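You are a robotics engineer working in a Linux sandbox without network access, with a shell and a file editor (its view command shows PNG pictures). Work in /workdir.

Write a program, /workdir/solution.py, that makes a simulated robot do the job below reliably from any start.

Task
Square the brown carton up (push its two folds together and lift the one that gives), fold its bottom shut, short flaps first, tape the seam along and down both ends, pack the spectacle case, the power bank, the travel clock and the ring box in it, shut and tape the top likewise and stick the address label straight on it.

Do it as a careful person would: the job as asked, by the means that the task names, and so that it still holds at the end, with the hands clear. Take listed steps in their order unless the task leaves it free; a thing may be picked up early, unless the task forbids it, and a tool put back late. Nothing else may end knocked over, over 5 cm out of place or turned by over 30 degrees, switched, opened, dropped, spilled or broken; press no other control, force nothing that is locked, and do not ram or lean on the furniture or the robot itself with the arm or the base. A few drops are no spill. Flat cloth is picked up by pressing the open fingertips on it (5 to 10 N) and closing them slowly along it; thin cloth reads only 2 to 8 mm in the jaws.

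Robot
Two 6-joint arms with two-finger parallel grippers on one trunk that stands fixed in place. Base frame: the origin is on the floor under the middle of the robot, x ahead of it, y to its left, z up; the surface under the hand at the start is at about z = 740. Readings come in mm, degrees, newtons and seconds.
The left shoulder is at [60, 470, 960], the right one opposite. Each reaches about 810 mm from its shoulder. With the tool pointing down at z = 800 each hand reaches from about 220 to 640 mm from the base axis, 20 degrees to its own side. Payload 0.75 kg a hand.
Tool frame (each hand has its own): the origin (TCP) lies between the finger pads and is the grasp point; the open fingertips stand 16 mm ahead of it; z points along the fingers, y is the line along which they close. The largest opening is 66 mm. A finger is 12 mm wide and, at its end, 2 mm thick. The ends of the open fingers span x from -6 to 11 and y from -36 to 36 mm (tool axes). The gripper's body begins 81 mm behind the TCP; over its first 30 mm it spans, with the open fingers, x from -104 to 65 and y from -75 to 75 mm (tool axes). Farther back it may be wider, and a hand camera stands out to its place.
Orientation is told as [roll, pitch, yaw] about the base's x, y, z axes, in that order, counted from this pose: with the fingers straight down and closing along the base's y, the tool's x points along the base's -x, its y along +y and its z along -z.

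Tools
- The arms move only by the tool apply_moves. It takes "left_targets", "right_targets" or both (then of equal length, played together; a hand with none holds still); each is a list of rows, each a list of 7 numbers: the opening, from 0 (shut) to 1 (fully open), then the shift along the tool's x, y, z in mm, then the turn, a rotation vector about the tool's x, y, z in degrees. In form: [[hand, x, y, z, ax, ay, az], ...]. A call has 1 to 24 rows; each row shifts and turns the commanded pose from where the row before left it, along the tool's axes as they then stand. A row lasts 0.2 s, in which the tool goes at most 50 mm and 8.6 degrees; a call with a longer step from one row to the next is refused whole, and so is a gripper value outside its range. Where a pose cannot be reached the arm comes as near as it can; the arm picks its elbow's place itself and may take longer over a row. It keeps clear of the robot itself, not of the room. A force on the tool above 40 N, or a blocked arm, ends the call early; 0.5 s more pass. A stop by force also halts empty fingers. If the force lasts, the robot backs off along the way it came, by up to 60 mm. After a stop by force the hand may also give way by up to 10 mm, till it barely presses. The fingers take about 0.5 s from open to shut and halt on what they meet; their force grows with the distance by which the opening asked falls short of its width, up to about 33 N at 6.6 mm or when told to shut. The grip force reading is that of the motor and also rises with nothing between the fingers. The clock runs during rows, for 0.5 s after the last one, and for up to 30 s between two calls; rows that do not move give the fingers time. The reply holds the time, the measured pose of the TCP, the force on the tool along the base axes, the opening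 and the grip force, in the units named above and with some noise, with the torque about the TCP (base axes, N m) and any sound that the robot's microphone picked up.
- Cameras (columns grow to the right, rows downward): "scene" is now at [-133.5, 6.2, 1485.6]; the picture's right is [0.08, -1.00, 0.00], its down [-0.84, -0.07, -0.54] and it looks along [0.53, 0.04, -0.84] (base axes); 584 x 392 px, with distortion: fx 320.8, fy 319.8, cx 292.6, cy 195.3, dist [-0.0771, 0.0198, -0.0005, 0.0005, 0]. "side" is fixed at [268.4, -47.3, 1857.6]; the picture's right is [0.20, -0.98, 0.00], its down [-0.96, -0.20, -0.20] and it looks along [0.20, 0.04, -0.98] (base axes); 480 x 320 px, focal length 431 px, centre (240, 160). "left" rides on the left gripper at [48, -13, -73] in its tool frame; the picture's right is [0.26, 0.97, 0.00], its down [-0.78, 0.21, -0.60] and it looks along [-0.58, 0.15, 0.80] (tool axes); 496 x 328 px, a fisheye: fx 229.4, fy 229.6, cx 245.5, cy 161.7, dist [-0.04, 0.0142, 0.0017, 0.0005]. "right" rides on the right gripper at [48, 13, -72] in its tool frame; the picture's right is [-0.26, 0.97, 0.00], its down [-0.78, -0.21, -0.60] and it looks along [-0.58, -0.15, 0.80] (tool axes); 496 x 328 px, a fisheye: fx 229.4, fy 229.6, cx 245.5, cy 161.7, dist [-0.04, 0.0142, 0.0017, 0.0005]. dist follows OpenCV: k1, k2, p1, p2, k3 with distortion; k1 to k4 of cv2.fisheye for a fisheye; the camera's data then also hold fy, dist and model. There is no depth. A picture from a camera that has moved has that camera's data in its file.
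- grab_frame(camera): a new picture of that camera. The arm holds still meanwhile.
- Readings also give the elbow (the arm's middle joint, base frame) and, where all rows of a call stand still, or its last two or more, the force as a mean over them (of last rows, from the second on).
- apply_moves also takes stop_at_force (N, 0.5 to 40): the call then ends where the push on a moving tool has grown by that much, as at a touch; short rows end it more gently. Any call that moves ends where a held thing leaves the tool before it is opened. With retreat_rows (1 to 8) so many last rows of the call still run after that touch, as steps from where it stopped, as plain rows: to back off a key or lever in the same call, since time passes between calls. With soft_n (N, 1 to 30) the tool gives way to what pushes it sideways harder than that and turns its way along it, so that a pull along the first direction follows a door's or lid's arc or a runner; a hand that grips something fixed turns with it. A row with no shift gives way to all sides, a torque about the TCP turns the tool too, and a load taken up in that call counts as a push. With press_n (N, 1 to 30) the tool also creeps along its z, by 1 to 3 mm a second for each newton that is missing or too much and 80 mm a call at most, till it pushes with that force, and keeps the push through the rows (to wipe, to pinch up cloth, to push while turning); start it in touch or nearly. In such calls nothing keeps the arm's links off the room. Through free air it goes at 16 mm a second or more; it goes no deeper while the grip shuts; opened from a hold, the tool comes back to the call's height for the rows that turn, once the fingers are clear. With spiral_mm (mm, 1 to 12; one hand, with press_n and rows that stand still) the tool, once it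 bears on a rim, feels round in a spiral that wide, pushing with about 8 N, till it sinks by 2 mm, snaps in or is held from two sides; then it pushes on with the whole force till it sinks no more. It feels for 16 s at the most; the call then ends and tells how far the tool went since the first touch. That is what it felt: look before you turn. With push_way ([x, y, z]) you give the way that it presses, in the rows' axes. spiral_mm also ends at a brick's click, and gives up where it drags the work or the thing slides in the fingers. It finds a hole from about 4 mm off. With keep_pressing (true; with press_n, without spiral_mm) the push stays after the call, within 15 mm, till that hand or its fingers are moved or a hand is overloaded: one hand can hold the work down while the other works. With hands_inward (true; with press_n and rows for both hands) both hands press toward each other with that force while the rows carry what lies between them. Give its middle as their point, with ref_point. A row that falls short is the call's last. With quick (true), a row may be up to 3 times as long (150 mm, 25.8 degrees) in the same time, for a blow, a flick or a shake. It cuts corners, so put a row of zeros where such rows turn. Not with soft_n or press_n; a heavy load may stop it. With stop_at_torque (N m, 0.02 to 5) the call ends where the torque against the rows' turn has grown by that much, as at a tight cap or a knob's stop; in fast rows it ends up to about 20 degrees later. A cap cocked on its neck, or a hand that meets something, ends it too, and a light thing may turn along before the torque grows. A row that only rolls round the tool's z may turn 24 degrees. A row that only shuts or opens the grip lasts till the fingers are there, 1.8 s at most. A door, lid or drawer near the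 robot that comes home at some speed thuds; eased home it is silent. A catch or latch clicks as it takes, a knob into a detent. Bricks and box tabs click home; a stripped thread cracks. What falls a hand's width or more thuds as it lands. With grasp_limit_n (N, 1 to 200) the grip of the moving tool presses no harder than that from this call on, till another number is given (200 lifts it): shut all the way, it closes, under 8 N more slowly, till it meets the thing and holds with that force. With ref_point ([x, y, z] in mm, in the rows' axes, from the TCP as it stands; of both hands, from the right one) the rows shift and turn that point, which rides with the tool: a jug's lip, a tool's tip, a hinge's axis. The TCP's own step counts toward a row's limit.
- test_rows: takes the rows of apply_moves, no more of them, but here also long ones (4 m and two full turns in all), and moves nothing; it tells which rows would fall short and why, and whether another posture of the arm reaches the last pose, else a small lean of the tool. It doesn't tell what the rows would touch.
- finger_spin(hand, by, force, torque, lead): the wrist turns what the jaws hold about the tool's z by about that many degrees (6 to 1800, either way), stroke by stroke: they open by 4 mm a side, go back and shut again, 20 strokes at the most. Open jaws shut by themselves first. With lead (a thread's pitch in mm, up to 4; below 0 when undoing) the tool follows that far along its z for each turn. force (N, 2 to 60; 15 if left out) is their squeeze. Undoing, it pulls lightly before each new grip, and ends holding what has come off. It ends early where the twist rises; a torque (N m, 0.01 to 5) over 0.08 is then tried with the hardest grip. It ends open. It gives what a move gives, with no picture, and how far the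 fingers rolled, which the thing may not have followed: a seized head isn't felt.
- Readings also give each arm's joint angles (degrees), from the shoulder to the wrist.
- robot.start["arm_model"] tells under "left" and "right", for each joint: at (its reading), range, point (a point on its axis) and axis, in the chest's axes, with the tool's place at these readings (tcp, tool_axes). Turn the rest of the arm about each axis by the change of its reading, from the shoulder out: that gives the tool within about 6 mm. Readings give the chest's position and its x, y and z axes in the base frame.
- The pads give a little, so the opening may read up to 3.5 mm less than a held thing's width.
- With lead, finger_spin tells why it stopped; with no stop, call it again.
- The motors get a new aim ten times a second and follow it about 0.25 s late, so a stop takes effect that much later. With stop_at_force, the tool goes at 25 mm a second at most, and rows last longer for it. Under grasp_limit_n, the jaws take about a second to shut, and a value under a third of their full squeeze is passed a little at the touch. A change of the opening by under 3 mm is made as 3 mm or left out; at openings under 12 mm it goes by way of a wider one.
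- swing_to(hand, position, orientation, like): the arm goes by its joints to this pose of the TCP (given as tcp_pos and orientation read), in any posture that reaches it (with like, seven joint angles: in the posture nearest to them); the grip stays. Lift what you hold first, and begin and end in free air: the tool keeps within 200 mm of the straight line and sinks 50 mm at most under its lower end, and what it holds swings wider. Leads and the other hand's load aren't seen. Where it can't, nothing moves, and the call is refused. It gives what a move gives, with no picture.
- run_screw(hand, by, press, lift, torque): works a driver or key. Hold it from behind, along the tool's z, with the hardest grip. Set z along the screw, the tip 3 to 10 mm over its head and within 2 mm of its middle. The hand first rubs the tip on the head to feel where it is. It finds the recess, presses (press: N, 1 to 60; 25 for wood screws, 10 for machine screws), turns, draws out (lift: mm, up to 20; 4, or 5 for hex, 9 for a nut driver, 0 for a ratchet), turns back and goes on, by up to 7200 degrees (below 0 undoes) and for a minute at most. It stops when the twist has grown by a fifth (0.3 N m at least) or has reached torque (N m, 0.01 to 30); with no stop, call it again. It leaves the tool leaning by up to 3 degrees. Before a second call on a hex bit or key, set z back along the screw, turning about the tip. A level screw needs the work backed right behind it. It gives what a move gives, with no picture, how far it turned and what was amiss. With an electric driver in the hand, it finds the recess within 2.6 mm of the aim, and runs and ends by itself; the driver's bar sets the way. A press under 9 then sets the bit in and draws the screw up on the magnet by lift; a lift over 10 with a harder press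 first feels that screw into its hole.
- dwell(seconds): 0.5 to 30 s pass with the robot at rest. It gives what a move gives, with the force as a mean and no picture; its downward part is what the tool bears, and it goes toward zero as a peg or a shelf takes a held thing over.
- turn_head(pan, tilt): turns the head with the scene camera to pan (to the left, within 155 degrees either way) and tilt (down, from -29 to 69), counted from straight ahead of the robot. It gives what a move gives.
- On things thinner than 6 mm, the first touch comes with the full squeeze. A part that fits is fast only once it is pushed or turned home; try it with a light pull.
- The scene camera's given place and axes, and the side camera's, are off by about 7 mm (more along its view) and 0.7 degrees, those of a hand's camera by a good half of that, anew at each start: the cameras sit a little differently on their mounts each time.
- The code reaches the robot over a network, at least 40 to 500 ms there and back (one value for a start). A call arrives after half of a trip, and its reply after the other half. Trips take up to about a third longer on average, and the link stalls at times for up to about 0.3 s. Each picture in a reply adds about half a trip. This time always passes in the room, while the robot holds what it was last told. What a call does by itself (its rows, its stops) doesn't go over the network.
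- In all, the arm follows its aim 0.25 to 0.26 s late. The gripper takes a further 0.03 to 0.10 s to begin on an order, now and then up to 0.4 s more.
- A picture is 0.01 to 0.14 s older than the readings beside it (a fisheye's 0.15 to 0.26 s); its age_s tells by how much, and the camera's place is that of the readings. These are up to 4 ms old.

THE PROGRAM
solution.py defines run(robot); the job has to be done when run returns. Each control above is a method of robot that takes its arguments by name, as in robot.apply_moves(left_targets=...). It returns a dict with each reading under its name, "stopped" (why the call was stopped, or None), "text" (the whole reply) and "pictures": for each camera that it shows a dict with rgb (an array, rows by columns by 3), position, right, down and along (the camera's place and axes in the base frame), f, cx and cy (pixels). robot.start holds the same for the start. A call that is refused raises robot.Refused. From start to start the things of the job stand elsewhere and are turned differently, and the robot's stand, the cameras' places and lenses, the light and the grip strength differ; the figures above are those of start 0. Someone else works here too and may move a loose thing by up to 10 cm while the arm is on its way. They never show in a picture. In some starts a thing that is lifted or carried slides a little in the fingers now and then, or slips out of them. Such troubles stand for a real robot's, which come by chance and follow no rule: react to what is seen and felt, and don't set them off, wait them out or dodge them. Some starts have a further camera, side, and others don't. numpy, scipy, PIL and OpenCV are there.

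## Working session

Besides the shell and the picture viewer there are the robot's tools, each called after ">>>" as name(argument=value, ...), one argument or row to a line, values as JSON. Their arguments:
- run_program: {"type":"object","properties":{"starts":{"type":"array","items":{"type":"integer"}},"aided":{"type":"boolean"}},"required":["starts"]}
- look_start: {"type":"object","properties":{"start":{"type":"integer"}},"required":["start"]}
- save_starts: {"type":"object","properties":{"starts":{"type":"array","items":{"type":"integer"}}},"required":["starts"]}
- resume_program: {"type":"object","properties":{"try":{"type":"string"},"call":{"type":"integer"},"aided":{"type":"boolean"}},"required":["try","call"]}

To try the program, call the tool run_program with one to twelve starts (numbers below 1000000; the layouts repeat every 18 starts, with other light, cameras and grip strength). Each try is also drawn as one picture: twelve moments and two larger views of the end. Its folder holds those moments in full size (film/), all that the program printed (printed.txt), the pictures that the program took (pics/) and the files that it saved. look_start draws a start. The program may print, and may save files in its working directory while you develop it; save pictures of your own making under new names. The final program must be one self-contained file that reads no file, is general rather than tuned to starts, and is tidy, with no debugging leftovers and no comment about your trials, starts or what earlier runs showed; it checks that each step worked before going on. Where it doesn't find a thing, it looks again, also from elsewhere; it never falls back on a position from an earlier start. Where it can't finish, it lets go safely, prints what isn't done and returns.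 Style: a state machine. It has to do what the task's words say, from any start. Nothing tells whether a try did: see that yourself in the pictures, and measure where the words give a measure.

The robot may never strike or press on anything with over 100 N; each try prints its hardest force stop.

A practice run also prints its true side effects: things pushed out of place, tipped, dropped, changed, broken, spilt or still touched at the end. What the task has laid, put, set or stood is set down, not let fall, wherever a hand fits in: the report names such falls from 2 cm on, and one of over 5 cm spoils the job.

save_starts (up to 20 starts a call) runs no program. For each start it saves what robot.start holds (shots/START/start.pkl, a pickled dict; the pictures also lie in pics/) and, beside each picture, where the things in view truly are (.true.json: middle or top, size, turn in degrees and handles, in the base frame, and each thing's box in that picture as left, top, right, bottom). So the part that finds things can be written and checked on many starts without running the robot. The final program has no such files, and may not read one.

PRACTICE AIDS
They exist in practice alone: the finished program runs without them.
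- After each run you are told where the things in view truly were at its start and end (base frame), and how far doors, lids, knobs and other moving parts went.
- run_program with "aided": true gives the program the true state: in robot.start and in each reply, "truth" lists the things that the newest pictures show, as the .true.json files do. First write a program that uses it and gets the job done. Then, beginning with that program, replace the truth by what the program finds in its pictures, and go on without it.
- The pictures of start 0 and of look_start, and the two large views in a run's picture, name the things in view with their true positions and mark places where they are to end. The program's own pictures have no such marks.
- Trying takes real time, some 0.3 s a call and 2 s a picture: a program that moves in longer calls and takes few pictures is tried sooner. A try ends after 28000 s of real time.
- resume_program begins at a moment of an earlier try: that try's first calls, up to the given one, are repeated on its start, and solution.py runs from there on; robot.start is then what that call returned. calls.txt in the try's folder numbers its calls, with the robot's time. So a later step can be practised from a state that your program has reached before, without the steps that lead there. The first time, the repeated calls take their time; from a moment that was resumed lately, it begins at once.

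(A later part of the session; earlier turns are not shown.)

```bash
cd /workdir; cat src/kin.py src/cam.py src/see.py
```

```text
import collections
import math
import re
import cv2
import numpy as np
from scipy.optimize import least_squares
from scipy.spatial.transform import Rotation

X, Y, Z = np.eye(3)
DOWN = np.diag([-1.0, 1.0, -1.0])
SIDE = {"left": 1.0, "right": -1.0}


def vec(*v):
    return np.array(v, float)


def unit(v):
    return np.asarray(v, float) / max(np.linalg.norm(v), 1e-12)


def rot(axis, degrees):
    return cv2.Rodrigues(unit(axis) * math.radians(degrees))[0]


def rotvec(R):
    return np.degrees(Rotation.from_matrix(R).as_rotvec())


def from_rotvec(v):
    return cv2.Rodrigues(np.radians(np.asarray(v, float)))[0]


def pose(p, R=None):
    T = np.eye(4)
    T[:3, 3] = p
    if R is not None:
        T[:3, :3] = R
    return T


def inv(T):
    return pose(-T[:3, :3].T @ T[:3, 3], T[:3, :3].T)


def apply(T, p):
    return np.asarray(p, float) @ T[:3, :3].T + T[:3, 3]


def from_rpy(rpy):
    return rot(Z, rpy[2]) @ rot(Y, rpy[1]) @ rot(X, rpy[0]) @ DOWN


def to_rpy(R):
    return Rotation.from_matrix(R @ DOWN.T).as_euler("xyz", degrees=True)


def aim(z, y):
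    """Tool axes with the fingers along z, closing as nearly along y as can be."""
    z = unit(z)
    y = unit(np.asarray(y, float) - z * np.dot(y, z))
    return np.column_stack([np.cross(y, z), y, z])


def blend(A, B, s):
    R = A[:3, :3] @ from_rotvec(s * rotvec(A[:3, :3].T @ B[:3, :3]))
    return pose(A[:3, 3] + s * (B[:3, 3] - A[:3, 3]), R)


def distance(A, B):
    """Millimetres between two poses, a degree counting as four."""
    return max(np.linalg.norm(A[:3, 3] - B[:3, 3]), 4 * np.linalg.norm(rotvec(A[:3, :3].T @ B[:3, :3])))


def sincos(degrees):
    return math.sin(math.radians(degrees)), math.cos(math.radians(degrees))


def shifted(T, by):
    return pose(T[:3, 3] + by, T[:3, :3])


def wrap(a, period=360.0):
    return (a + period / 2) % period - period / 2


UPPER, FORE, HAND = vec(59.55, 0, 300.0), 300.0, 199.8
LOW = vec(-175, -104, 2, -175, -105, -175)
HIGH = vec(175, 70, 178, 175, 126, 175)
FLANGE = np.column_stack([-Z, Y, X])


class Kinematics:
    """One arm; joints are waist, shoulder, elbow, forearm roll, wrist pitch, wrist roll."""

    def __init__(self, name, error=(0, 0, 0, 0, 0)):
        self.shoulder = vec(60, 470 * SIDE[name], 960) + error[:3]
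        self.tilt = from_rotvec((*error[3:], 0))
        s = -SIDE[name]
        self.sign = vec(s, 1, 1, s, 1, s)

    def chain(self, q):
        a = np.asarray(q) * self.sign
        R1 = self.tilt @ rot(Z, a[0])
        R2 = R1 @ rot(Y, a[1])
        R3 = R2 @ rot(Y, a[2] - 90)
        R4 = R3 @ rot(X, a[3])
        R5 = R4 @ rot(Y, a[4])
        R6 = R5 @ rot(X, a[5])
        elbow = self.shoulder + R2 @ UPPER
        wrist = elbow + FORE * R3[:, 0]
        points = [self.shoulder, self.shoulder, elbow, wrist, wrist, wrist]
        axes = np.array([R1[:, 2], R1[:, 1], R1[:, 1], R3[:, 0], R4[:, 1], R5[:, 0]]) * self.sign[:, None]
        return pose(wrist + HAND * R6[:, 0], R6 @ FLANGE), points, axes

    def fk(self, q):
        return self.chain(q)[0]

    def jacobian(self, q):
        T, points, axes = self.chain(q)
        return np.vstack([np.cross(axes, T[:3, 3] - np.array(points)).T, axes.T])

    def effort(self, q, loads):
        """The joint torques that bear the arm itself and these forces, given with their places on the tool."""
        T, points, axes = self.chain(q)
        acting = [(apply(T, (-5, 0, -110)), 8.3 * Z, 6), ((points[2] + points[3]) / 2, 8.8 * Z, 3),
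                  ((points[1] + points[2]) / 2, 7.8 * Z, 2)] + [(apply(T, p), force, 6) for p, force in loads]
        return sum((np.cross(p - np.array(points), force) * axes).sum(1) * (np.arange(6) < joints)
                   for p, force, joints in acting) / 1000

    def ik(self, T, near):
        """The elbow-up joints nearest to near, and by how many mm the wrist is out of reach."""
        w = (T[:3, 3] - HAND * T[:3, 2] - self.shoulder) @ self.tilt
        a0 = math.degrees(math.atan2(w[1], w[0]))
        r, L = math.hypot(w[0], w[1]), np.linalg.norm(UPPER)
        d = math.hypot(r, w[2])
        short = max(0.0, d - (L + FORE - 3))
        d -= short
        lift = math.atan2(w[2], r) + math.acos(np.clip((L * L + d * d - FORE ** 2) / (2 * L * d), -1, 1))
        inner = math.acos(np.clip((L * L + FORE ** 2 - d * d) / (2 * L * FORE), -1, 1))
        lean = math.degrees(math.atan2(UPPER[0], UPPER[2]))
        a1 = 90 - math.degrees(lift) - lean
        a2 = 180 - math.degrees(inner) + lean
        M = (self.tilt @ rot(Z, a0) @ rot(Y, a1 + a2 - 90)).T @ T[:3, :3] @ FLANGE.T
        a4 = math.degrees(math.acos(np.clip(M[0, 0], -1, 1)))
        a3 = math.degrees(math.atan2(M[1, 0], -M[2, 0]))
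        a5 = math.degrees(math.atan2(M[0, 1], M[0, 2]))
        options = [vec(a0, a1, a2, a3, a4, a5), vec(a0, a1, a2, a3 + 180, -a4, a5 + 180)]
        options = [near + wrap(o * self.sign - near) for o in options]
        return min(options, key=lambda o: np.abs(o - near).sum()), short

    def lifted(self, q, up, back):
        """These joints with the wrist raised and drawn toward the shoulder."""
        T, joints, _ = self.chain(q)
        out = unit((joints[3] - self.shoulder) * vec(1, 1, 0))
        raised = self.ik(shifted(T, up * Z - back * out), q)[0]
        return np.r_[raised[:2], max(raised[2], 30), q[3:]]

    def room(self, q, T):
        """How far, in degrees or mm, these joints are from a limit, full stretch or a straight wrist."""
        reach = np.linalg.norm(UPPER) + FORE - np.linalg.norm(T[:3, 3] - HAND * T[:3, 2] - self.shoulder)
        return min(reach, abs(q[4]), *(q - LOW), *(HIGH - q))

    def follow(self, q, path):
        """The least room on the way through these poses, starting from the joints q."""
        least = self.room(q, path[0])
        for A, B in zip(path, path[1:]):
            for T in (blend(A, B, s) for s in np.linspace(0, 1, 2 + int(distance(A, B) / 30))[1:]):
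                q = self.ik(T, q)[0]
                least = min(least, self.room(q, T))
        return least

    def plan(self, path, near=None):
        """The joints to begin a path with, the wrist bent whichever way suits it, and their least room."""
        q = wrap(self.ik(path[0], vec(0, 0, 90, 0, 90, 0))[0])
        options = [(o, self.follow(o, path)) for o in (q, wrap(vec(*q[:3], q[3] + 180, -q[4], q[5] + 180)))]
        near = q if near is None else near
        return max(options, key=lambda o: min(o[1], 12) + o[1] / 1000 - np.abs(o[0] - near).sum() / 100
                   - 3 * (o[0][4] * near[4] < 0))
class Picture:
    """A camera picture with its lens and its place in the base frame."""

    def __init__(self, data):
        self.rgb = np.asarray(data["rgb"])
        axes = np.column_stack([data["right"], data["down"], data["along"]])
        u, _, v = np.linalg.svd(axes)
        self.T = pose(data["position"], u @ v)
        self.focal = vec(data["f"], data.get("fy", data["f"]))
        self.centre = vec(data["cx"], data["cy"])
        self.dist = np.asarray(data.get("dist", np.zeros(5)), float)
        self.fisheye = data.get("model") == "fisheye"
        self.size = vec(self.rgb.shape[1], self.rgb.shape[0])
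        self.clear = np.zeros(self.rgb.shape[:2], np.float32)
        self.clear[2:-2, 2:-2] = 1
        if self.fisheye:
            v, u = np.indices(self.clear.shape)
            self.clear[np.hypot(u - self.centre[0], v - self.centre[1]) > 0.485 * self.size[0]] = 0

    def shows(self, pixels):
        u, v = np.round(np.clip(pixels, 0, self.size - 1)).astype(int).T
        return self.clear[v, u] > 0

    def project(self, points, T=None):
        c = apply(inv(self.T if T is None else T), np.atleast_2d(points))
        k = self.dist
        if self.fisheye:
            r = np.maximum(np.hypot(c[..., 0], c[..., 1]), 1e-9)
            t = np.minimum(np.arctan2(r, c[..., 2]), 1.8)
            t2 = t * t
            xy = c[..., :2] * (t * (1 + t2 * (k[0] + t2 * (k[1] + t2 * (k[2] + t2 * k[3])))) / r)[..., None]
        else:
            x, y = np.moveaxis(np.clip(c[..., :2] / np.maximum(c[..., 2:], 1e-3), -3, 3), -1, 0)
            r2 = x * x + y * y
            g = 1 + r2 * (k[0] + r2 * (k[1] + r2 * k[4]))
            xy = np.stack([x * g + 2 * k[2] * x * y + k[3] * (r2 + 2 * x * x),
                           y * g + k[2] * (r2 + 2 * y * y) + 2 * k[3] * x * y], -1)
        return xy * self.focal + self.centre

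    def rays(self, pixels):
        xy = ((np.atleast_2d(pixels) - self.centre) / self.focal).astype(float)
        if self.fisheye:
            d = np.maximum(np.linalg.norm(xy, axis=1), 1e-9)
            t, k = d.copy(), self.dist
            for _ in range(8):
                t2 = t * t
                t = d / (1 + t2 * (k[0] + t2 * (k[1] + t2 * (k[2] + t2 * k[3]))))
            c = np.column_stack([xy * (np.sin(t) / d)[:, None], np.cos(t)])
        else:
            xy = cv2.undistortPoints(xy[:, None], np.eye(3), self.dist)[:, 0]
            c = np.column_stack([xy, np.ones(len(xy))])
            c /= np.linalg.norm(c, axis=1)[:, None]
        return c @ self.T[:3, :3].T

    def on_level(self, pixels, z):
        d = self.rays(pixels)
        return self.T[:3, 3] + d * ((z - self.T[2, 3]) / np.minimum(d[:, 2], -1e-3))[:, None]
CORNERS = np.array([(x, y, z) for x in (-1, 1) for y in (-1, 1) for z in (-1, 1)], float)
EDGES = [(k, np.insert(vec(a, b), k, 0)) for k in range(3) for a in (-1, 1) for b in (-1, 1)]


def carton_plates(shear=90.0, bottom=(0, 0, 0, 0), top=(0, 0, 0, 0)):
    """The carton as boxes: x along the seam, z toward its top; flaps go front, left, back, right."""
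    sn, cs = sincos(shear)
    slant = vec(-cs, sn, 0) * 85
    folds = [-120 * X - slant, 120 * X - slant, 120 * X + slant, -120 * X + slant]
    plates = []
    for i in range(4):
        a, b = folds[i], folds[(i + 1) % 4]
        along, length, height = unit(b - a), np.linalg.norm(b - a) / 2, 47.0 if i % 2 else 50.5
        wall = pose((a + b) / 2 + 2 * np.cross(along, Z), np.column_stack([along, np.cross(Z, along), Z]))
        plates.append((wall, vec(length, 2, height)))
        for end, angle in ((-1, bottom[i]), (1, top[i])):
            hinge = wall @ pose(end * height * Z, rot(X, -end * angle))
            plates.append((hinge @ pose(end * 43 * Z), vec(length - FLAP_INSET[i % 2], 2, 42.5)))
    return plates


FLAP_INSET = (1.0, 4.0)


def placed(T, boxes):
    return [(T @ F, half) for F, half in boxes]


def depth(boxes, eye, rays):
    """How far each ray goes to the nearest of the boxes."""
    F = np.array([b[0] for b in boxes])
    half = np.array([b[1] for b in boxes])[:, None]
    origin = np.einsum("bi,bij->bj", eye - F[:, :3, 3], F[:, :3, :3])[:, None]
    d = rays @ F[:, :3, :3]
    d = 1 / np.where(np.abs(d) < 1e-9, 1e-9, d)
    near = (-origin * d - half * np.abs(d)).max(2)
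    far = (-origin * d + half * np.abs(d)).min(2)
    return np.where((near <= far) & (far > 0), near, np.inf).min(0)


def outline(picture, boxes, spacing=7.0):
    """Points of the boxes' outline: each one's box, place in that box, pixel and outward normal."""
    eye = picture.T[:3, 3]
    owner, local, world, ahead, middle = [], [], [], [], []
    for i, (F, half) in enumerate(boxes):
        view = apply(inv(F), eye)
        for k, corner in EDGES:
            if np.delete(corner * view > half, k).sum() != 1:
                continue
            count = int(2 * half[k] * picture.focal[0] / np.linalg.norm(view - corner * half) / spacing)
            p = corner * half + np.outer((np.arange(count) + 0.5) * 2 / max(count, 1) - 1, np.eye(3)[k] * half)
            owner += [i] * count
            local.append(p)
            world.append(apply(F, p))
            ahead.append(world[-1] + F[:3, k])
            middle.append(apply(F, p * np.eye(3)[k]))
    local, world, ahead, middle = map(np.vstack, (local, world, ahead, middle))
    if not len(local):
        return np.zeros(0, int), local, local[:, :2], local[:, :2]
    pixel = picture.project(world)
    normal = (picture.project(ahead) - pixel)[:, ::-1] * (1, -1)
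    normal /= np.maximum(np.linalg.norm(normal, axis=1), 1e-9)[:, None]
    inward = picture.project(world + 0.05 * (middle - world)) - pixel
    normal *= -np.sign((normal * inward).sum(1))[:, None]
    keep = picture.shows(pixel) & (world[:, 2] > 738)
    for out in (0.15, 2.5):
        keep &= np.isinf(depth(boxes, eye, picture.rays(pixel + out * normal)))
    return np.array(owner)[keep], local[keep], pixel[keep], normal[keep]


def sample(image, pixels):
    pixels = pixels.astype(np.float32)
    return cv2.remap(image, pixels[..., 0], pixels[..., 1], cv2.INTER_LINEAR, borderMode=cv2.BORDER_REPLICATE)


def find_edges(picture, likeness, pixel, normal, reach):
    """Along each normal, where the thing's colour ends, and how clearly."""
    steps = np.arange(-reach - 5, reach + 5.01, 0.5)
    line = pixel[:, None] + steps[:, None] * normal[:, None]
    beside = (normal[:, ::-1] * (1, -1))[:, None]
    like, colour = (sum(sample(image, line + s * beside) for s in (-2, -1, 0, 1, 2)) / 5
                    for image in (likeness, picture.rgb.astype(np.float32)))
    kernel = np.r_[np.linspace(0.5, 1, 8), 0, -np.linspace(1, 0.5, 8)]
    step = cv2.filter2D(like, -1, kernel[None] / kernel[:8].sum()) * (np.abs(steps) <= reach)
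    step *= cv2.erode(sample(picture.clear, line), np.ones((1, 11))) > 0.5
    best = (step * (1 - 0.3 * (steps / (reach + 1)) ** 2)).argmax(1).clip(10, len(steps) - 11)
    rows = np.arange(len(pixel))[:, None]
    near = colour[rows, best[:, None] + np.arange(-6, 7)]
    contrast = near[:, :2].mean(1) - near[:, -2:].mean(1)
    share = ((near - near[:, -2:].mean(1)[:, None]) @ contrast[..., None])[..., 0]
    share = np.clip(share / np.maximum((contrast ** 2).sum(1), 1)[:, None], -0.1, 1.1)
    return steps[best] + (share.sum(1) - 6.5) * 0.5, step[rows[:, 0], best]


def tint(picture):
    """Redness, yellowness and lightness as logarithms, on which the light has little bearing."""
    c = np.log(cv2.GaussianBlur(picture.rgb.astype(np.float32), (0, 0), 0.7) + 6)
    return np.dstack([c[..., 0] - c[..., 1], c[..., 1] - c[..., 2], c.mean(2)])


def ramp(value, low, high):
    return np.clip((value - low) / (high - low), 0, 1).astype(np.float32)


def prism(frame, radius, half, pairs=8):
    """A cylinder about the frame's z as boxes."""
    side = radius * math.tan(math.pi / 2 / pairs)
    return [(frame @ pose((0, 0, 0), rot(Z, 180 * k / pairs)), vec(radius, side, half)) for k in range(pairs)]


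def finger_points(width, side):
    y = width / 2
    return vec(*[(x, side * (y + out), z) for z, xs, outs in (
        (17, (-6, 9), (0, 3)), (-50, (-28, 28), (0, 30)), (-68, (-28, 28), (0, 34))) for x in xs for out in outs])


def hide(picture, points, margin=3):
    """Marks the hull of these points as showing nothing of use."""
    points = np.vstack([points, (points[:, None] + points[None]).reshape(-1, 3) / 2])
    points = points[apply(inv(picture.T), points)[:, 2] > 5]
    if len(points) > 2:
        hull = cv2.convexHull(np.round(picture.project(points)).clip(-3000, 3000).astype(np.int32))
        cv2.fillConvexPoly(picture.clear, hull, 0)
        cv2.polylines(picture.clear, [hull], True, 0, 2 * margin + 1)


def nudge(x):
    return pose(x[:3], from_rotvec(x[3:6]))


class Fit:
    """Fits a model's outline to pictures; model(x) gives its boxes and the cameras' poses, or None for those."""

    def __init__(self, model, views, start, spread, reaches=(12, 6, 3, 3), extra=lambda x: []):
        self.model, self.views, self.extra = model, views, extra
        self.x, spread = vec(*start), vec(*spread)
        prior = self.x.copy()
        for reach in reaches:
            self.measure(reach)
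            base = self.misses(self.x)
            J = np.column_stack([(self.misses(self.x + 0.02 * d) - base) / 0.02 for d in np.diag(spread)])
            step = np.zeros(len(spread))
            for scale in np.geomspace(reach / 2, max(0.5, reach / 8), 6):
                weight = 2 / (1 + ((base + J @ step) / scale) ** 2) / max(1.0, scale) ** 2
                H = J.T @ (J * weight[:, None]) + np.eye(len(spread))
                step = np.linalg.solve(H, (prior - self.x) / spread - J.T @ (weight * base))
            self.x += step * spread
        self.doubt = spread * np.sqrt(np.diag(np.linalg.inv(H)))
        self.errors = self.misses(self.x)
        self.agreed = int((np.abs(self.errors) < 1.2).sum())
        self.share = self.agreed / max(self.expected, 1)

    def measure(self, reach):
        boxes, cameras = self.model(self.x)
        self.marks, self.expected = [], 0
        for i, (picture, likeness) in enumerate(self.views):
            picture.T = picture.T if cameras is None else cameras[i]
            owner, local, pixel, normal = outline(picture, boxes, 7.0 if picture.fisheye else 4.0)
            offset, step = find_edges(picture, likeness, pixel, normal, reach) if len(owner) else (owner, owner)
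            keep = step > 0.35
            self.expected += (step != 0).sum()
            self.marks.append((owner[keep], local[keep], (pixel + offset[:, None] * normal)[keep], normal[keep]))

    def misses(self, x):
        boxes, cameras = self.model(x)
        frames = np.array([F for F, _ in boxes])
        misses = [self.extra(x)]
        for i, (owner, local, pixel, normal) in enumerate(self.marks):
            points = np.einsum("nij,nj->ni", frames[owner, :3, :3], local) + frames[owner, :3, 3]
            seen = self.views[i][0].project(points, None if cameras is None else cameras[i])
            misses.append(((seen - pixel) * normal).sum(1))
        return np.concatenate(misses)


def search(view, boxes, centre, reach, turn, step=8.0):
    """The shift in x and y and the turn about centre that lay the boxes' outline best on a picture."""
    picture, likeness = view
    owner, local, pixel, normal = outline(picture, boxes, 6.0)
    if not len(owner):
        return np.zeros(3)
    eye, frames = picture.T[:3, 3], np.array([F for F, _ in boxes])
    world = np.einsum("nij,nj->ni", frames[owner, :3, :3], local) + frames[owner, :3, 3]
    far = np.linalg.norm(world - eye, axis=1)[:, None]
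    margin = step * picture.focal[0] / far
    sides = np.array([eye + far * picture.rays(pixel + s * margin * normal) for s in (-1, 1)]) - centre
    line = np.arange(-(reach // step), reach // step + 1) * step
    shifts = np.array([(x, y, 0) for x in line for y in line if math.hypot(x, y) <= reach])
    best = []
    for angle in np.linspace(-turn, turn, 1 + 2 * int(turn / 5)):
        pixels = picture.project(centre + (sides @ rot(Z, angle).T)[:, None] + shifts[:, None])
        step_up = sample(likeness, pixels[0]) - sample(likeness, pixels[1])
        shown = sample(picture.clear, pixels[0]) * sample(picture.clear, pixels[1])
        score = (step_up * shown).mean(1) - np.linalg.norm(shifts, axis=1) / 2000 - abs(angle) / 1000
        best.append((score.max(), *shifts[score.argmax(), :2], angle))
    return vec(*max(best)[1:])
```

```bash
cd /workdir; cat src/arm.py src/cal.py
```

```text
GIVE = vec(0.38, 0.187, 0.105, 0.6, 0.55, 2.0)
PLAY = vec(0.15, 0.55, 0.24, 0.09, 0.16, 0.17)
RUB = vec(0.08, 0.068, 0.037, 0.1, 0.1, 0.2)
OPENING = 66.0
TICK = 0.2
PARK = vec(5, -8, 92)
REST = vec(-10, -20, 80, 0, 90, 0)
HAND_POINTS = np.array([(x, y * side, z) for side in (-1, 1) for x, y, z in (
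    (0, 35, 16), (-28, 55, -50), (26, 55, -50), (-25, 75, -81), (25, 75, -81), (-25, 75, -105), (25, 75, -105),
    (65, 25, -73), (65, 25, -95), (-104, 25, -95), (-104, 25, -145), (-28, 28, -200), (28, 28, -200))], float)


def gap(points, frame, half):
    """How far points lie outside a box; negative inside it."""
    beyond = np.abs((points - frame[:3, 3]) @ frame[:3, :3]) - half
    return np.linalg.norm(np.maximum(beyond, 0), axis=1) + np.minimum(beyond.max(1), 0)


class Failed(Exception):
    """A step did not work out."""


class Arm:
    """One arm in true coordinates: its commands allow for the joints' offsets, sag and friction."""

    def __init__(self, name, reply):
        self.name = name
        self.kin = self.nominal = Kinematics(name)
        self.offset, self.mount = np.zeros(6), np.eye(4)
        self.read(reply)
        self.grip = round(self.width / OPENING, 2)
        self.push = np.zeros(3)
        self.carry()
        self.anchor()

    def read(self, reply):
        n = self.name
        self.sensed = pose(reply[n + "_tcp_pos"], from_rpy(reply[n + "_orientation"]))
        self.angles = np.delete(reply[n + "_joint angles"], 2)
        self.q = self.angles + self.offset
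        self.T = self.kin.fk(self.q) @ inv(self.nominal.fk(self.angles)) @ self.sensed
        self.width = reply[n + "_width"]
        self.force = vec(*reply.get(n + "_mean force", reply[n + "_contact_force"]))

    def carry(self, weight=0.0, middle=(0, 0, 0), held=(), contact=(0, 0, 16)):
        """Notes what the hand holds: its weight and middle, its parts' corners and where it touches the work."""
        self.weight, self.middle, self.held, self.contact = weight, vec(*middle), list(held), vec(*contact)

    def anchor(self, command=None):
        """Starts anew from a known command, or from the likely one where a stop has changed it."""
        self.sure = command is not None
        sag = GIVE * self.kin.effort(self.q, [(self.middle, self.weight * Z)])
        self.command = command.copy() if self.sure else self.nominal.fk(self.angles + sag)
        self.goal, self.q_goal, self.still = self.T.copy(), self.q.copy(), 0
        self.load, self.trim, self.lead = np.zeros(3), np.zeros(6), np.zeros(6)
        self.bent = self.nominal.ik(self.command, self.angles)[0] + self.offset

    def adjust(self, errors):
        """Takes over the errors of the six joints, of the camera's mount and of the arm's base."""
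        change = errors[:6] - self.offset
        self.offset, self.mount, self.kin = errors[:6], nudge(errors[6:12]), Kinematics(self.name, errors[12:17])
        self.q, self.q_goal, self.bent = self.q + change, self.q_goal + change, self.bent + change
        self.T, self.goal = self.kin.fk(self.q), self.kin.fk(self.q_goal)

    def lag(self):
        return self.goal[:3, 3] - self.T[:3, 3]

    def row(self, goal, grip):
        if goal.ndim == 1:
            q, short, goal = goal, 0, self.kin.fk(goal)
        else:
            q, short = self.kin.ik(goal, self.q_goal)
        if (short > 1 or (q < LOW).any() or (q > HIGH).any()) and not self.__dict__.get('warned'): print('LIMIT', self.name, q, round(short))
        self.warned = short > 1 or (q < LOW).any() or (q > HIGH).any()
        change = self.push - self.load
        self.load = self.load + change * min(1.0, 5.0 / max(np.linalg.norm(change), 1e-9))
        torque = self.kin.effort(q, [(self.middle, self.weight * Z), (self.contact, self.load)])
        bent, band = q + GIVE * torque + self.trim, PLAY + RUB * np.abs(torque)
        self.still = self.still + 1 if np.abs(bent - self.bent).max() < 1e-3 else 0
        self.lead = np.clip(self.lead + 6 * (bent - self.bent) / band, -1, 1) * (self.still < 2)
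        self.goal, self.q_goal, self.bent, self.grip = goal, q, bent, grip
        step = inv(self.command) @ self.nominal.fk(bent + self.lead * band - self.offset)
        shift, turn = step[:3, 3], rotvec(step[:3, :3])
        scale = min(1.0, 49.5 / max(np.linalg.norm(shift), 1e-9), 8.5 / max(np.linalg.norm(turn), 1e-9))
        self.command = self.command @ pose(shift * scale, from_rotvec(turn * scale))
        return [float(v) for v in (grip, *(shift * scale), *(turn * scale))]

    def correct(self):
        self.trim += np.clip(0.7 * (self.q_goal - self.kin.ik(self.T, self.q)[0]), -1, 1)


class Body:
    """Both arms and the cameras."""

    def __init__(self, robot):
        self.robot = robot
        self.arms = {name: Arm(name, robot.start) for name in SIDE}
        self.left, self.right = self.arms["left"], self.arms["right"]
        self.head, self.card = np.eye(4), {}
        self.obstacles = {"deck": (pose((0, 0, 733)), vec(180, 700, 100)),
                          "leaflet": (pose((815, 0, 840)), vec(100, 200, 200)),
                          "goods": (pose((500, 420, 675)), vec(250, 250, 100)),
                          "tools": (pose((550, -500, 715)), vec(250, 230, 100))}

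    def update(self, reply):
        for arm in self.arms.values():
            arm.read(reply)
        return reply

    def wait(self, seconds):
        self.update(self.robot.dwell(seconds=seconds))

    def look(self, camera):
        """A new picture, with the camera's corrected place and the arms blanked out."""
        if camera in self.arms:
            self.wait(0.5)
        picture = Picture(self.robot.grab_frame(camera=camera)["pictures"][camera])
        picture.camera, picture.given = camera, picture.T
        if camera in self.arms:
            arm = self.arms[camera]
            picture.angles = arm.angles
            picture.given = inv(arm.nominal.fk(arm.angles)) @ picture.T
            picture.T = arm.kin.fk(arm.q) @ picture.given @ arm.mount
        else:
            picture.T = picture.T @ self.head
        for arm in self.arms.values():
            T, joints, _ = arm.kin.chain(arm.q)
            for side in (-1, 1):
                hide(picture, apply(T, finger_points(arm.width, side)), 7 if arm.name == camera else 3)
            for part in arm.held:
                hide(picture, apply(T, part))
            if arm.name != camera:
                hide(picture, apply(T, HAND_POINTS[HAND_POINTS[:, 2] < -60]))
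                for a, b in (joints[1:3], joints[2:4]):
                    for p in np.linspace(a, b, 5):
                        hide(picture, p + 42 * CORNERS)
        return picture

    def play(self, steps, knocks=1, **options):
        """Runs lists of (pose, grip) for one arm or both; False where a stop that was asked for ended them."""
        count = max(len(s) for s in steps.values())
        steps = {name: s + s[-1:] * (count - len(s)) for name, s in steps.items()}
        for first in range(0, count, 24):
            rows = {name + "_targets": [self.arms[name].row(*step) for step in s[first:first + 24]]
                    for name, s in steps.items()}
            reply = self.update(self.robot.apply_moves(**rows, **options))
            if not reply["stopped"]:
                continue
            print("stopped:", reply["stopped"][:110])
            row = re.search(r"row (\d+)", reply["stopped"])
            done = min(first + (int(row.group(1)) if row else 1), count) - 1
            rest = {name: steps[name][done:] if name in steps else [(arm.goal, arm.grip)]
                    for name, arm in self.arms.items()}
            for arm in self.arms.values():
                arm.anchor()
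            if "stop_at_force" in options:
                return False
            return self.resume(rest, knocks)
        return True

    def resume(self, steps, knocks):
        """Goes on gently after a knock that has left the hands close to their way."""
        for name, rest in steps.items():
            arm, (goal, grip) = self.arms[name], rest[0]
            goal = arm.kin.fk(goal) if goal.ndim == 1 else goal
            if not knocks or distance(arm.T, goal) > 30:
                self.left.push = self.right.push = np.zeros(3)
                raise Failed("an arm was stopped")
            steps[name] = [(blend(arm.T, goal, s), grip) for s in np.linspace(0, 1, 12)] + rest + rest[-1:] * 2
        return self.play(steps, knocks - 1)

    def opening(self, name, grip):
        grip = grip.get(name) if isinstance(grip, dict) else grip
        return self.arms[name].grip if grip is None else grip

    def move(self, speed=120.0, turn=30.0, rest=2, grip=None, settle=0, **paths):
        """Moves the named arms together through their poses."""
        options = {k: paths.pop(k) for k in list(paths) if k not in SIDE}
        paths = {n: [self.arms[n].goal] + (list(p) if isinstance(p, list) else [p]) for n, p in paths.items()}
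        legs = max(len(p) for p in paths.values())
        paths = {n: p + p[-1:] * (legs - len(p)) for n, p in paths.items()}
        times = [0.0]
        for i in range(1, legs):
            times.append(times[-1] + max(1e-3, *(max(
                np.linalg.norm(p[i][:3, 3] - p[i - 1][:3, 3]) / speed,
                np.linalg.norm(rotvec(p[i - 1][:3, :3].T @ p[i][:3, :3])) / turn) for p in paths.values())))
        count = int(math.ceil(times[-1] / TICK))
        where = np.interp(np.arange(1, count + 1) / count * times[-1], times, np.arange(legs))
        steps = {}
        for n, p in paths.items():
            g = self.opening(n, grip)
            poses = [blend(p[min(int(w), legs - 2)], p[min(int(w), legs - 2) + 1], w - min(int(w), legs - 2))
                     for w in where]
            steps[n] = [(T, g) for T in poses + poses[-1:] * rest]
        done = self.play(steps, **options)
        if done and settle:
            self.settle(*paths, within=settle)
        return done

    def travel(self, rate=50.0, grip=None, settle=0, **paths):
        """Takes the named arms to where their paths begin, in postures that suit the whole paths."""
        ends = {}
        for n, path in paths.items():
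            arm, path = self.arms[n], path if isinstance(path, list) else [path]
            ends[n], room = (path[0], 90) if path[0].ndim == 1 else arm.kin.plan(path, arm.q_goal)
            if room < 4: print('ROOM', n, room, ends[n])
            arm.trim[:] = 0
        flips = [n for n, q in ends.items() if q[4] * self.arms[n].q_goal[4] < 0]
        self.steer({n: np.r_[PARK, self.arms[n].q_goal[3:]] for n in flips}, rate, grip)
        for n in flips:
            self.swing(n, np.r_[PARK, ends[n][3:]])
        self.steer(ends, rate, grip)
        if settle:
            self.settle(*paths, within=settle)

    def steer(self, ends, rate, grip):
        routes = [self.route(self.arms[n], q) for n, q in ends.items()]
        for leg in zip(*routes):
            self.joints(dict(zip(ends, leg)), rate, grip)

    def route(self, arm, end):
        """The shortest of some joint paths by two waypoints that keeps off the obstacles."""
        start, checked = arm.q_goal, {}
        tips = [(arm.kin.fk(q), self.clearance(arm, q)) for q in (start, end)]

        def waypoints(q):
            lifted = [arm.kin.lifted(q, up, back) for up in (50, 110, 200) for back in (0, 90)]
            return [q] + lifted + [np.r_[PARK, q[3:]]]

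        def spare(a, b):
            key = a.tobytes() + b.tobytes()
            if key not in checked:
                stages = np.linspace(a, b, 2 + int(np.abs((a - b) * vec(3, 3, 2, 1, 1, 1)).max() / 8))
                checked[key] = min(self.clearance(arm, q) + 6 - min(
                    38, *(free + 0.25 * distance(T, arm.kin.fk(q)) for T, free in tips)) for q in stages)
            return checked[key]

        ways = [(a, b, end) for a in waypoints(start) for b in waypoints(end)]
        ways.sort(key=lambda w: sum(np.abs((a - b) * vec(2, 2, 1.6, 1, 1, 1)).max() + 10 * (a != b).any()
                                    for a, b in zip((start,) + w, w)))
        for way in ways:
            if all(spare(a, b) >= 0 for a, b in ((start, way[0]), way[1:], way[:2])):
                return way
        way = max(ways, key=lambda w: min(spare(a, b) for a, b in zip((start,) + w, w)))
        print('TIGHT', arm.name, [round(spare(a, b)) for a, b in zip((start,) + way, way)])
        return way

    def rate(self, name, path, ignore=("carton",)):
        """The least room that an arm has on a path, from its joints' limits and from obstacles."""
        arm = self.arms[name]
        q, room = arm.kin.plan(path)
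        for T in path if room > 0 else ():
            q = arm.kin.ik(T, q)[0]
            room = min(room, self.clearance(arm, q, ignore) + 5)
        return room

    def clearance(self, arm, q, ignore=()):
        """The least distance from an arm with these joints to the things it has to keep off."""
        T, joints, _ = arm.kin.chain(q)
        forearm = np.linspace(joints[3], joints[2], 6) - 30 * Z
        points = np.vstack([apply(T, np.vstack([HAND_POINTS, *arm.held])), forearm])
        gaps = [gap(points, *box).min() for key, box in self.obstacles.items() if key not in ignore]
        return min(gaps + [points[:, 2].min() - 740])

    def joints(self, ends, rate=50.0, grip=None):
        sweep = max(np.abs((q - self.arms[n].q_goal) * vec(2, 2, 1.6, 1, 1, 1)).max() for n, q in ends.items())
        turn = max(np.abs(q - self.arms[n].q_goal).sum() for n, q in ends.items())
        if sweep < 1:
            return
        shares = np.linspace(0, 1, int(math.ceil(max(sweep * 1.3, turn * 0.9) / rate / TICK)) + 2)[1:]
        steps = {}
        for n, q in ends.items():
            arm = self.arms[n]
            stages = [arm.q_goal + s * (q - arm.q_goal) for s in shares]
            steps[n] = [(s, self.opening(n, grip)) for s in stages + stages[-1:] * 2]
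        self.play(steps)
        for n, q in ends.items():
            if np.abs(self.arms[n].q - q).max() > 6:
                print('POSTURE', n, self.arms[n].q, q)
                self.swing(n, q)

    def swing(self, name, q):
        arm = self.arms[name]
        aimed = q + GIVE * arm.kin.effort(q, [(arm.middle, arm.weight * Z)]) - arm.offset
        T = arm.nominal.fk(aimed)
        reply = self.update(self.robot.swing_to(hand=name, position=T[:3, 3].tolist(),
                                                orientation=to_rpy(T[:3, :3]).tolist(),
                                                like=np.insert(aimed, 2, 0).tolist()))
        if reply["stopped"] or np.abs(arm.q - q).max() > 6:
            for each in self.arms.values():
                each.anchor()
            raise Failed("the %s arm did not reach its posture" % name)
        arm.anchor(T)
        arm.goal, arm.q_goal = arm.kin.fk(q), q.copy()

    def withdraw(self, *names):
        """Takes arms out of the way and out of the scene camera's view."""
        names = names or SIDE
        self.travel(**{name: REST for name in names})
        for name in names:
            if not self.arms[name].sure:
                self.swing(name, REST)

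    def settle(self, *names, within=1.5):
        for _ in range(4):
            off = [self.arms[n] for n in names if np.linalg.norm(self.arms[n].lag()) > within]
            if not off:
                return
            for arm in off:
                arm.correct()
            self.play({arm.name: [(arm.goal, arm.grip)] * 3 for arm in off})

    def bear(self, most, **ways):
        """Pushes the harder along these ways, up to a force, the more the hands fall short of their poses."""
        for _ in range(4):
            short = {n: self.arms[n].lag() @ way for n, way in ways.items()}
            if max(short.values()) < 2:
                return
            for n, way in ways.items():
                self.arms[n].push = self.arms[n].push + way * np.clip(0.7 * short[n], 0, most - self.arms[n].push @ way)
            self.move(rest=3, **{n: self.arms[n].goal for n in ways})

    def jaws(self, name, grip, rows=3, **options):
        self.play({name: [(self.arms[name].goal, grip)] * rows}, **options)
        return self.arms[name].width
TABLE = 740.0
LOOKOUTS = [(93, 16, 114, -84, 60, -117), (84, 46, 67, -54, 105, -15), (78, 43, 54, -21, 88, 78),
            (31, 20, 108, 85, 26, 136), (29, 39, 73, 57, 80, 89), (18, 41, 67, 44, 104, -38)]
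FINGER_CORNER = vec(8.5, 34, 16)
PLAN = np.stack(np.meshgrid(np.arange(150, 900, 3.0), np.arange(-650, 650, 3.0), indexing="ij"), -1)


def from_above(picture, image, z):
    """An image of that picture laid out on the grid PLAN at this height."""
    pixels = picture.project(np.dstack([PLAN, np.full(PLAN.shape[:2], z)]))
    return sample(image, pixels), sample(picture.clear, pixels) > 0.99


def patches(mask):
    """The connected patches of a mask on PLAN, the largest first, each as its points."""
    count, labels = cv2.connectedComponents(cv2.morphologyEx(mask.astype(np.uint8), cv2.MORPH_OPEN, np.ones((3, 3))))
    return sorted((PLAN[labels == i] for i in range(1, count)), key=len, reverse=True)


def rectangle(points):
    """The middle, length, width and heading of the least rectangle round some points."""
    middle, (a, b), angle = cv2.minAreaRect(points.astype(np.float32))
    return vec(*middle), max(a, b), min(a, b), angle + 90 * (b > a)


def locate(view, boxes, z, yaws, allowed=True):
    """Where, at this height, the boxes' footprint stands out best in a view: x, y, yaw and the contrast."""
    likeness, shown = from_above(*view, z)
    reach = int(max(np.linalg.norm(F[:2, 3]) + np.linalg.norm(half[:2]) for F, half in boxes) / 3) + 9
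    grid = np.stack(np.meshgrid(*[np.arange(-reach, reach + 1) * 3.0] * 2, [0], indexing="ij"), -1)[:, :, 0]
    best = []
    for yaw in yaws:
        out = np.min([gap((grid @ rot(Z, yaw)).reshape(-1, 3), *box) for box in boxes], 0).reshape(grid.shape[:2])
        inside, round_it = out < 0, (out > 9) & (out < 22)
        kernel = inside / inside.sum() - round_it / round_it.sum()
        score = cv2.filter2D(likeness * shown, -1, kernel, borderType=cv2.BORDER_CONSTANT) * allowed
        best.append((score.max(), *PLAN.reshape(-1, 2)[score.argmax()], yaw))
    return np.roll(max(best), -1)


def lying(x, y, heading, shear):
    """The frame of the carton as it lies on its front wall; heading is the way its top points."""
    return pose((x, y, TABLE + 4 + 85 * sincos(shear)[0]), rot(Z, heading) @ np.column_stack([Y, Z, X]))


def against_card(body, picture):
    """A picture's redness, yellowness and lightness, counted from those of the card."""
    return np.moveaxis(tint(picture) - body.card[picture.camera], 2, 0)


def card_view(body, picture):
    return picture, ramp(against_card(body, picture)[1], -0.18, -0.07)


def card_level(picture, frame):
    """The flat carton's tint at some points of this picture."""
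    pixels = picture.project(apply(frame, [(x, 6, z) for x in range(-150, 151, 30) for z in range(-90, 91, 30)]))
    return sample(tint(picture), pixels[None])[0][picture.shows(pixels)]


def find_flat(body):
    """Where the flat carton lies, as x, y and heading, and the picture that shows it."""
    picture = body.look("scene")
    yellow, shown = from_above(picture, tint(picture)[..., 1], TABLE + 8)
    wood = np.median(yellow[shown & (np.abs(PLAN - (500, 0)) < (220, 500)).all(2)])
    for points in patches(shown & (yellow > wood + 0.1) & (yellow < wood + 0.4))[:3]:
        middle, length, width, angle = rectangle(points)
        if abs(length - 410) < 50 and abs(width - 272) < 50:
            start = vec(*middle, wrap(angle - 90, 180))
            body.card["scene"] = np.median(card_level(picture, lying(*start, 2)), 0)
            fit = Fit(lambda x: (placed(lying(*x, 2), carton_plates(2)), None), [card_view(body, picture)],
                      start, (20, 20, 5))
            if fit.share > 0.6:
                return fit.x, picture
    raise Failed("the flat carton is not in sight")


def fingertip(pictures, side):
    """The pixel of a fingertip's corner, which stays dark in all pictures of its hand's camera."""
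    first, corner = pictures[0], FINGER_CORNER * (1, side, 1)
    expected, beyond = first.project([corner, corner + (2, 0, 4)], first.given)
    grid = expected + np.stack(np.meshgrid(*[np.arange(-25, 25, 0.25)] * 2), -1)
    patch = sample(np.max([p.rgb[..., 0] for p in pictures], axis=0).astype(np.float32), grid)
    dark = grid[patch <= np.percentile(patch, (3, 60)) @ (0.7, 0.3) + 0.5]
    ahead = dark @ unit(beyond - expected)
    return dark[ahead > ahead.max() - 0.5].mean(0)


def calibrate(body):
    """Finds the arms' and the cameras' errors from views of the flat carton and of the fingertips."""
    start, scene = find_flat(body)
    pictures = {name: [] for name in SIDE}
    for name, own in pictures.items():
        for q in LOOKOUTS:
            body.travel(**{name: vec(*q)})
            own.append(body.look(name))
        body.withdraw(name)
        body.card[name] = np.percentile(np.concatenate([card_level(p, lying(*start, 2)) for p in own]), 55, 0)
    if np.abs(find_flat(body)[0] - start).max() > 2:
        raise Failed("the carton was moved meanwhile")
    plates, first = carton_plates(2), {"left": 9, "right": 26}
    tips = {name: [fingertip(own, side) for side in (-1, 1)] for name, own in pictures.items()}

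    def model(x):
        cameras = [scene.given @ nudge(x[3:9])]
        for name, own in pictures.items():
            errors = x[first[name]:]
            kin = Kinematics(name, errors[12:17])
            cameras += [kin.fk(p.angles + errors[:6]) @ p.given @ nudge(errors[6:12]) for p in own]
        return placed(shifted(lying(*x[:3], 2), 0.7 * Z), plates), cameras

    def tip_misses(x):
        return np.tile([own[0].project(FINGER_CORNER * [(1, -1, 1), (1, 1, 1)],
                                       own[0].given @ nudge(x[first[name] + 6:])) - tips[name]
                        for name, own in pictures.items()], 15).ravel()

    arm_spread = [0.7, 0.4, 0.4, 2, 2, 2.5, 4, 4, 5, 0.3, 0.3, 0.3, 1, 1, 1, 0.15, 0.15]
    fit = Fit(model, [card_view(body, p) for p in [scene] + pictures["left"] + pictures["right"]],
              np.r_[start, np.zeros(40)], [20, 20, 3, 7, 7, 10, 0.7, 0.7, 0.7] + 2 * arm_spread,
              (32, 32, 20, 12, 6, 3, 3), tip_misses)
    print('cal', round(fit.share, 2), np.median(np.abs(fit.errors)).round(2))
    if fit.share < 0.6:
        raise Failed("the views of the carton do not agree")
    body.head = nudge(fit.x[3:9])
    for name, arm in body.arms.items():
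        arm.adjust(fit.x[first[name]:])
    return fit.x[:3]
```

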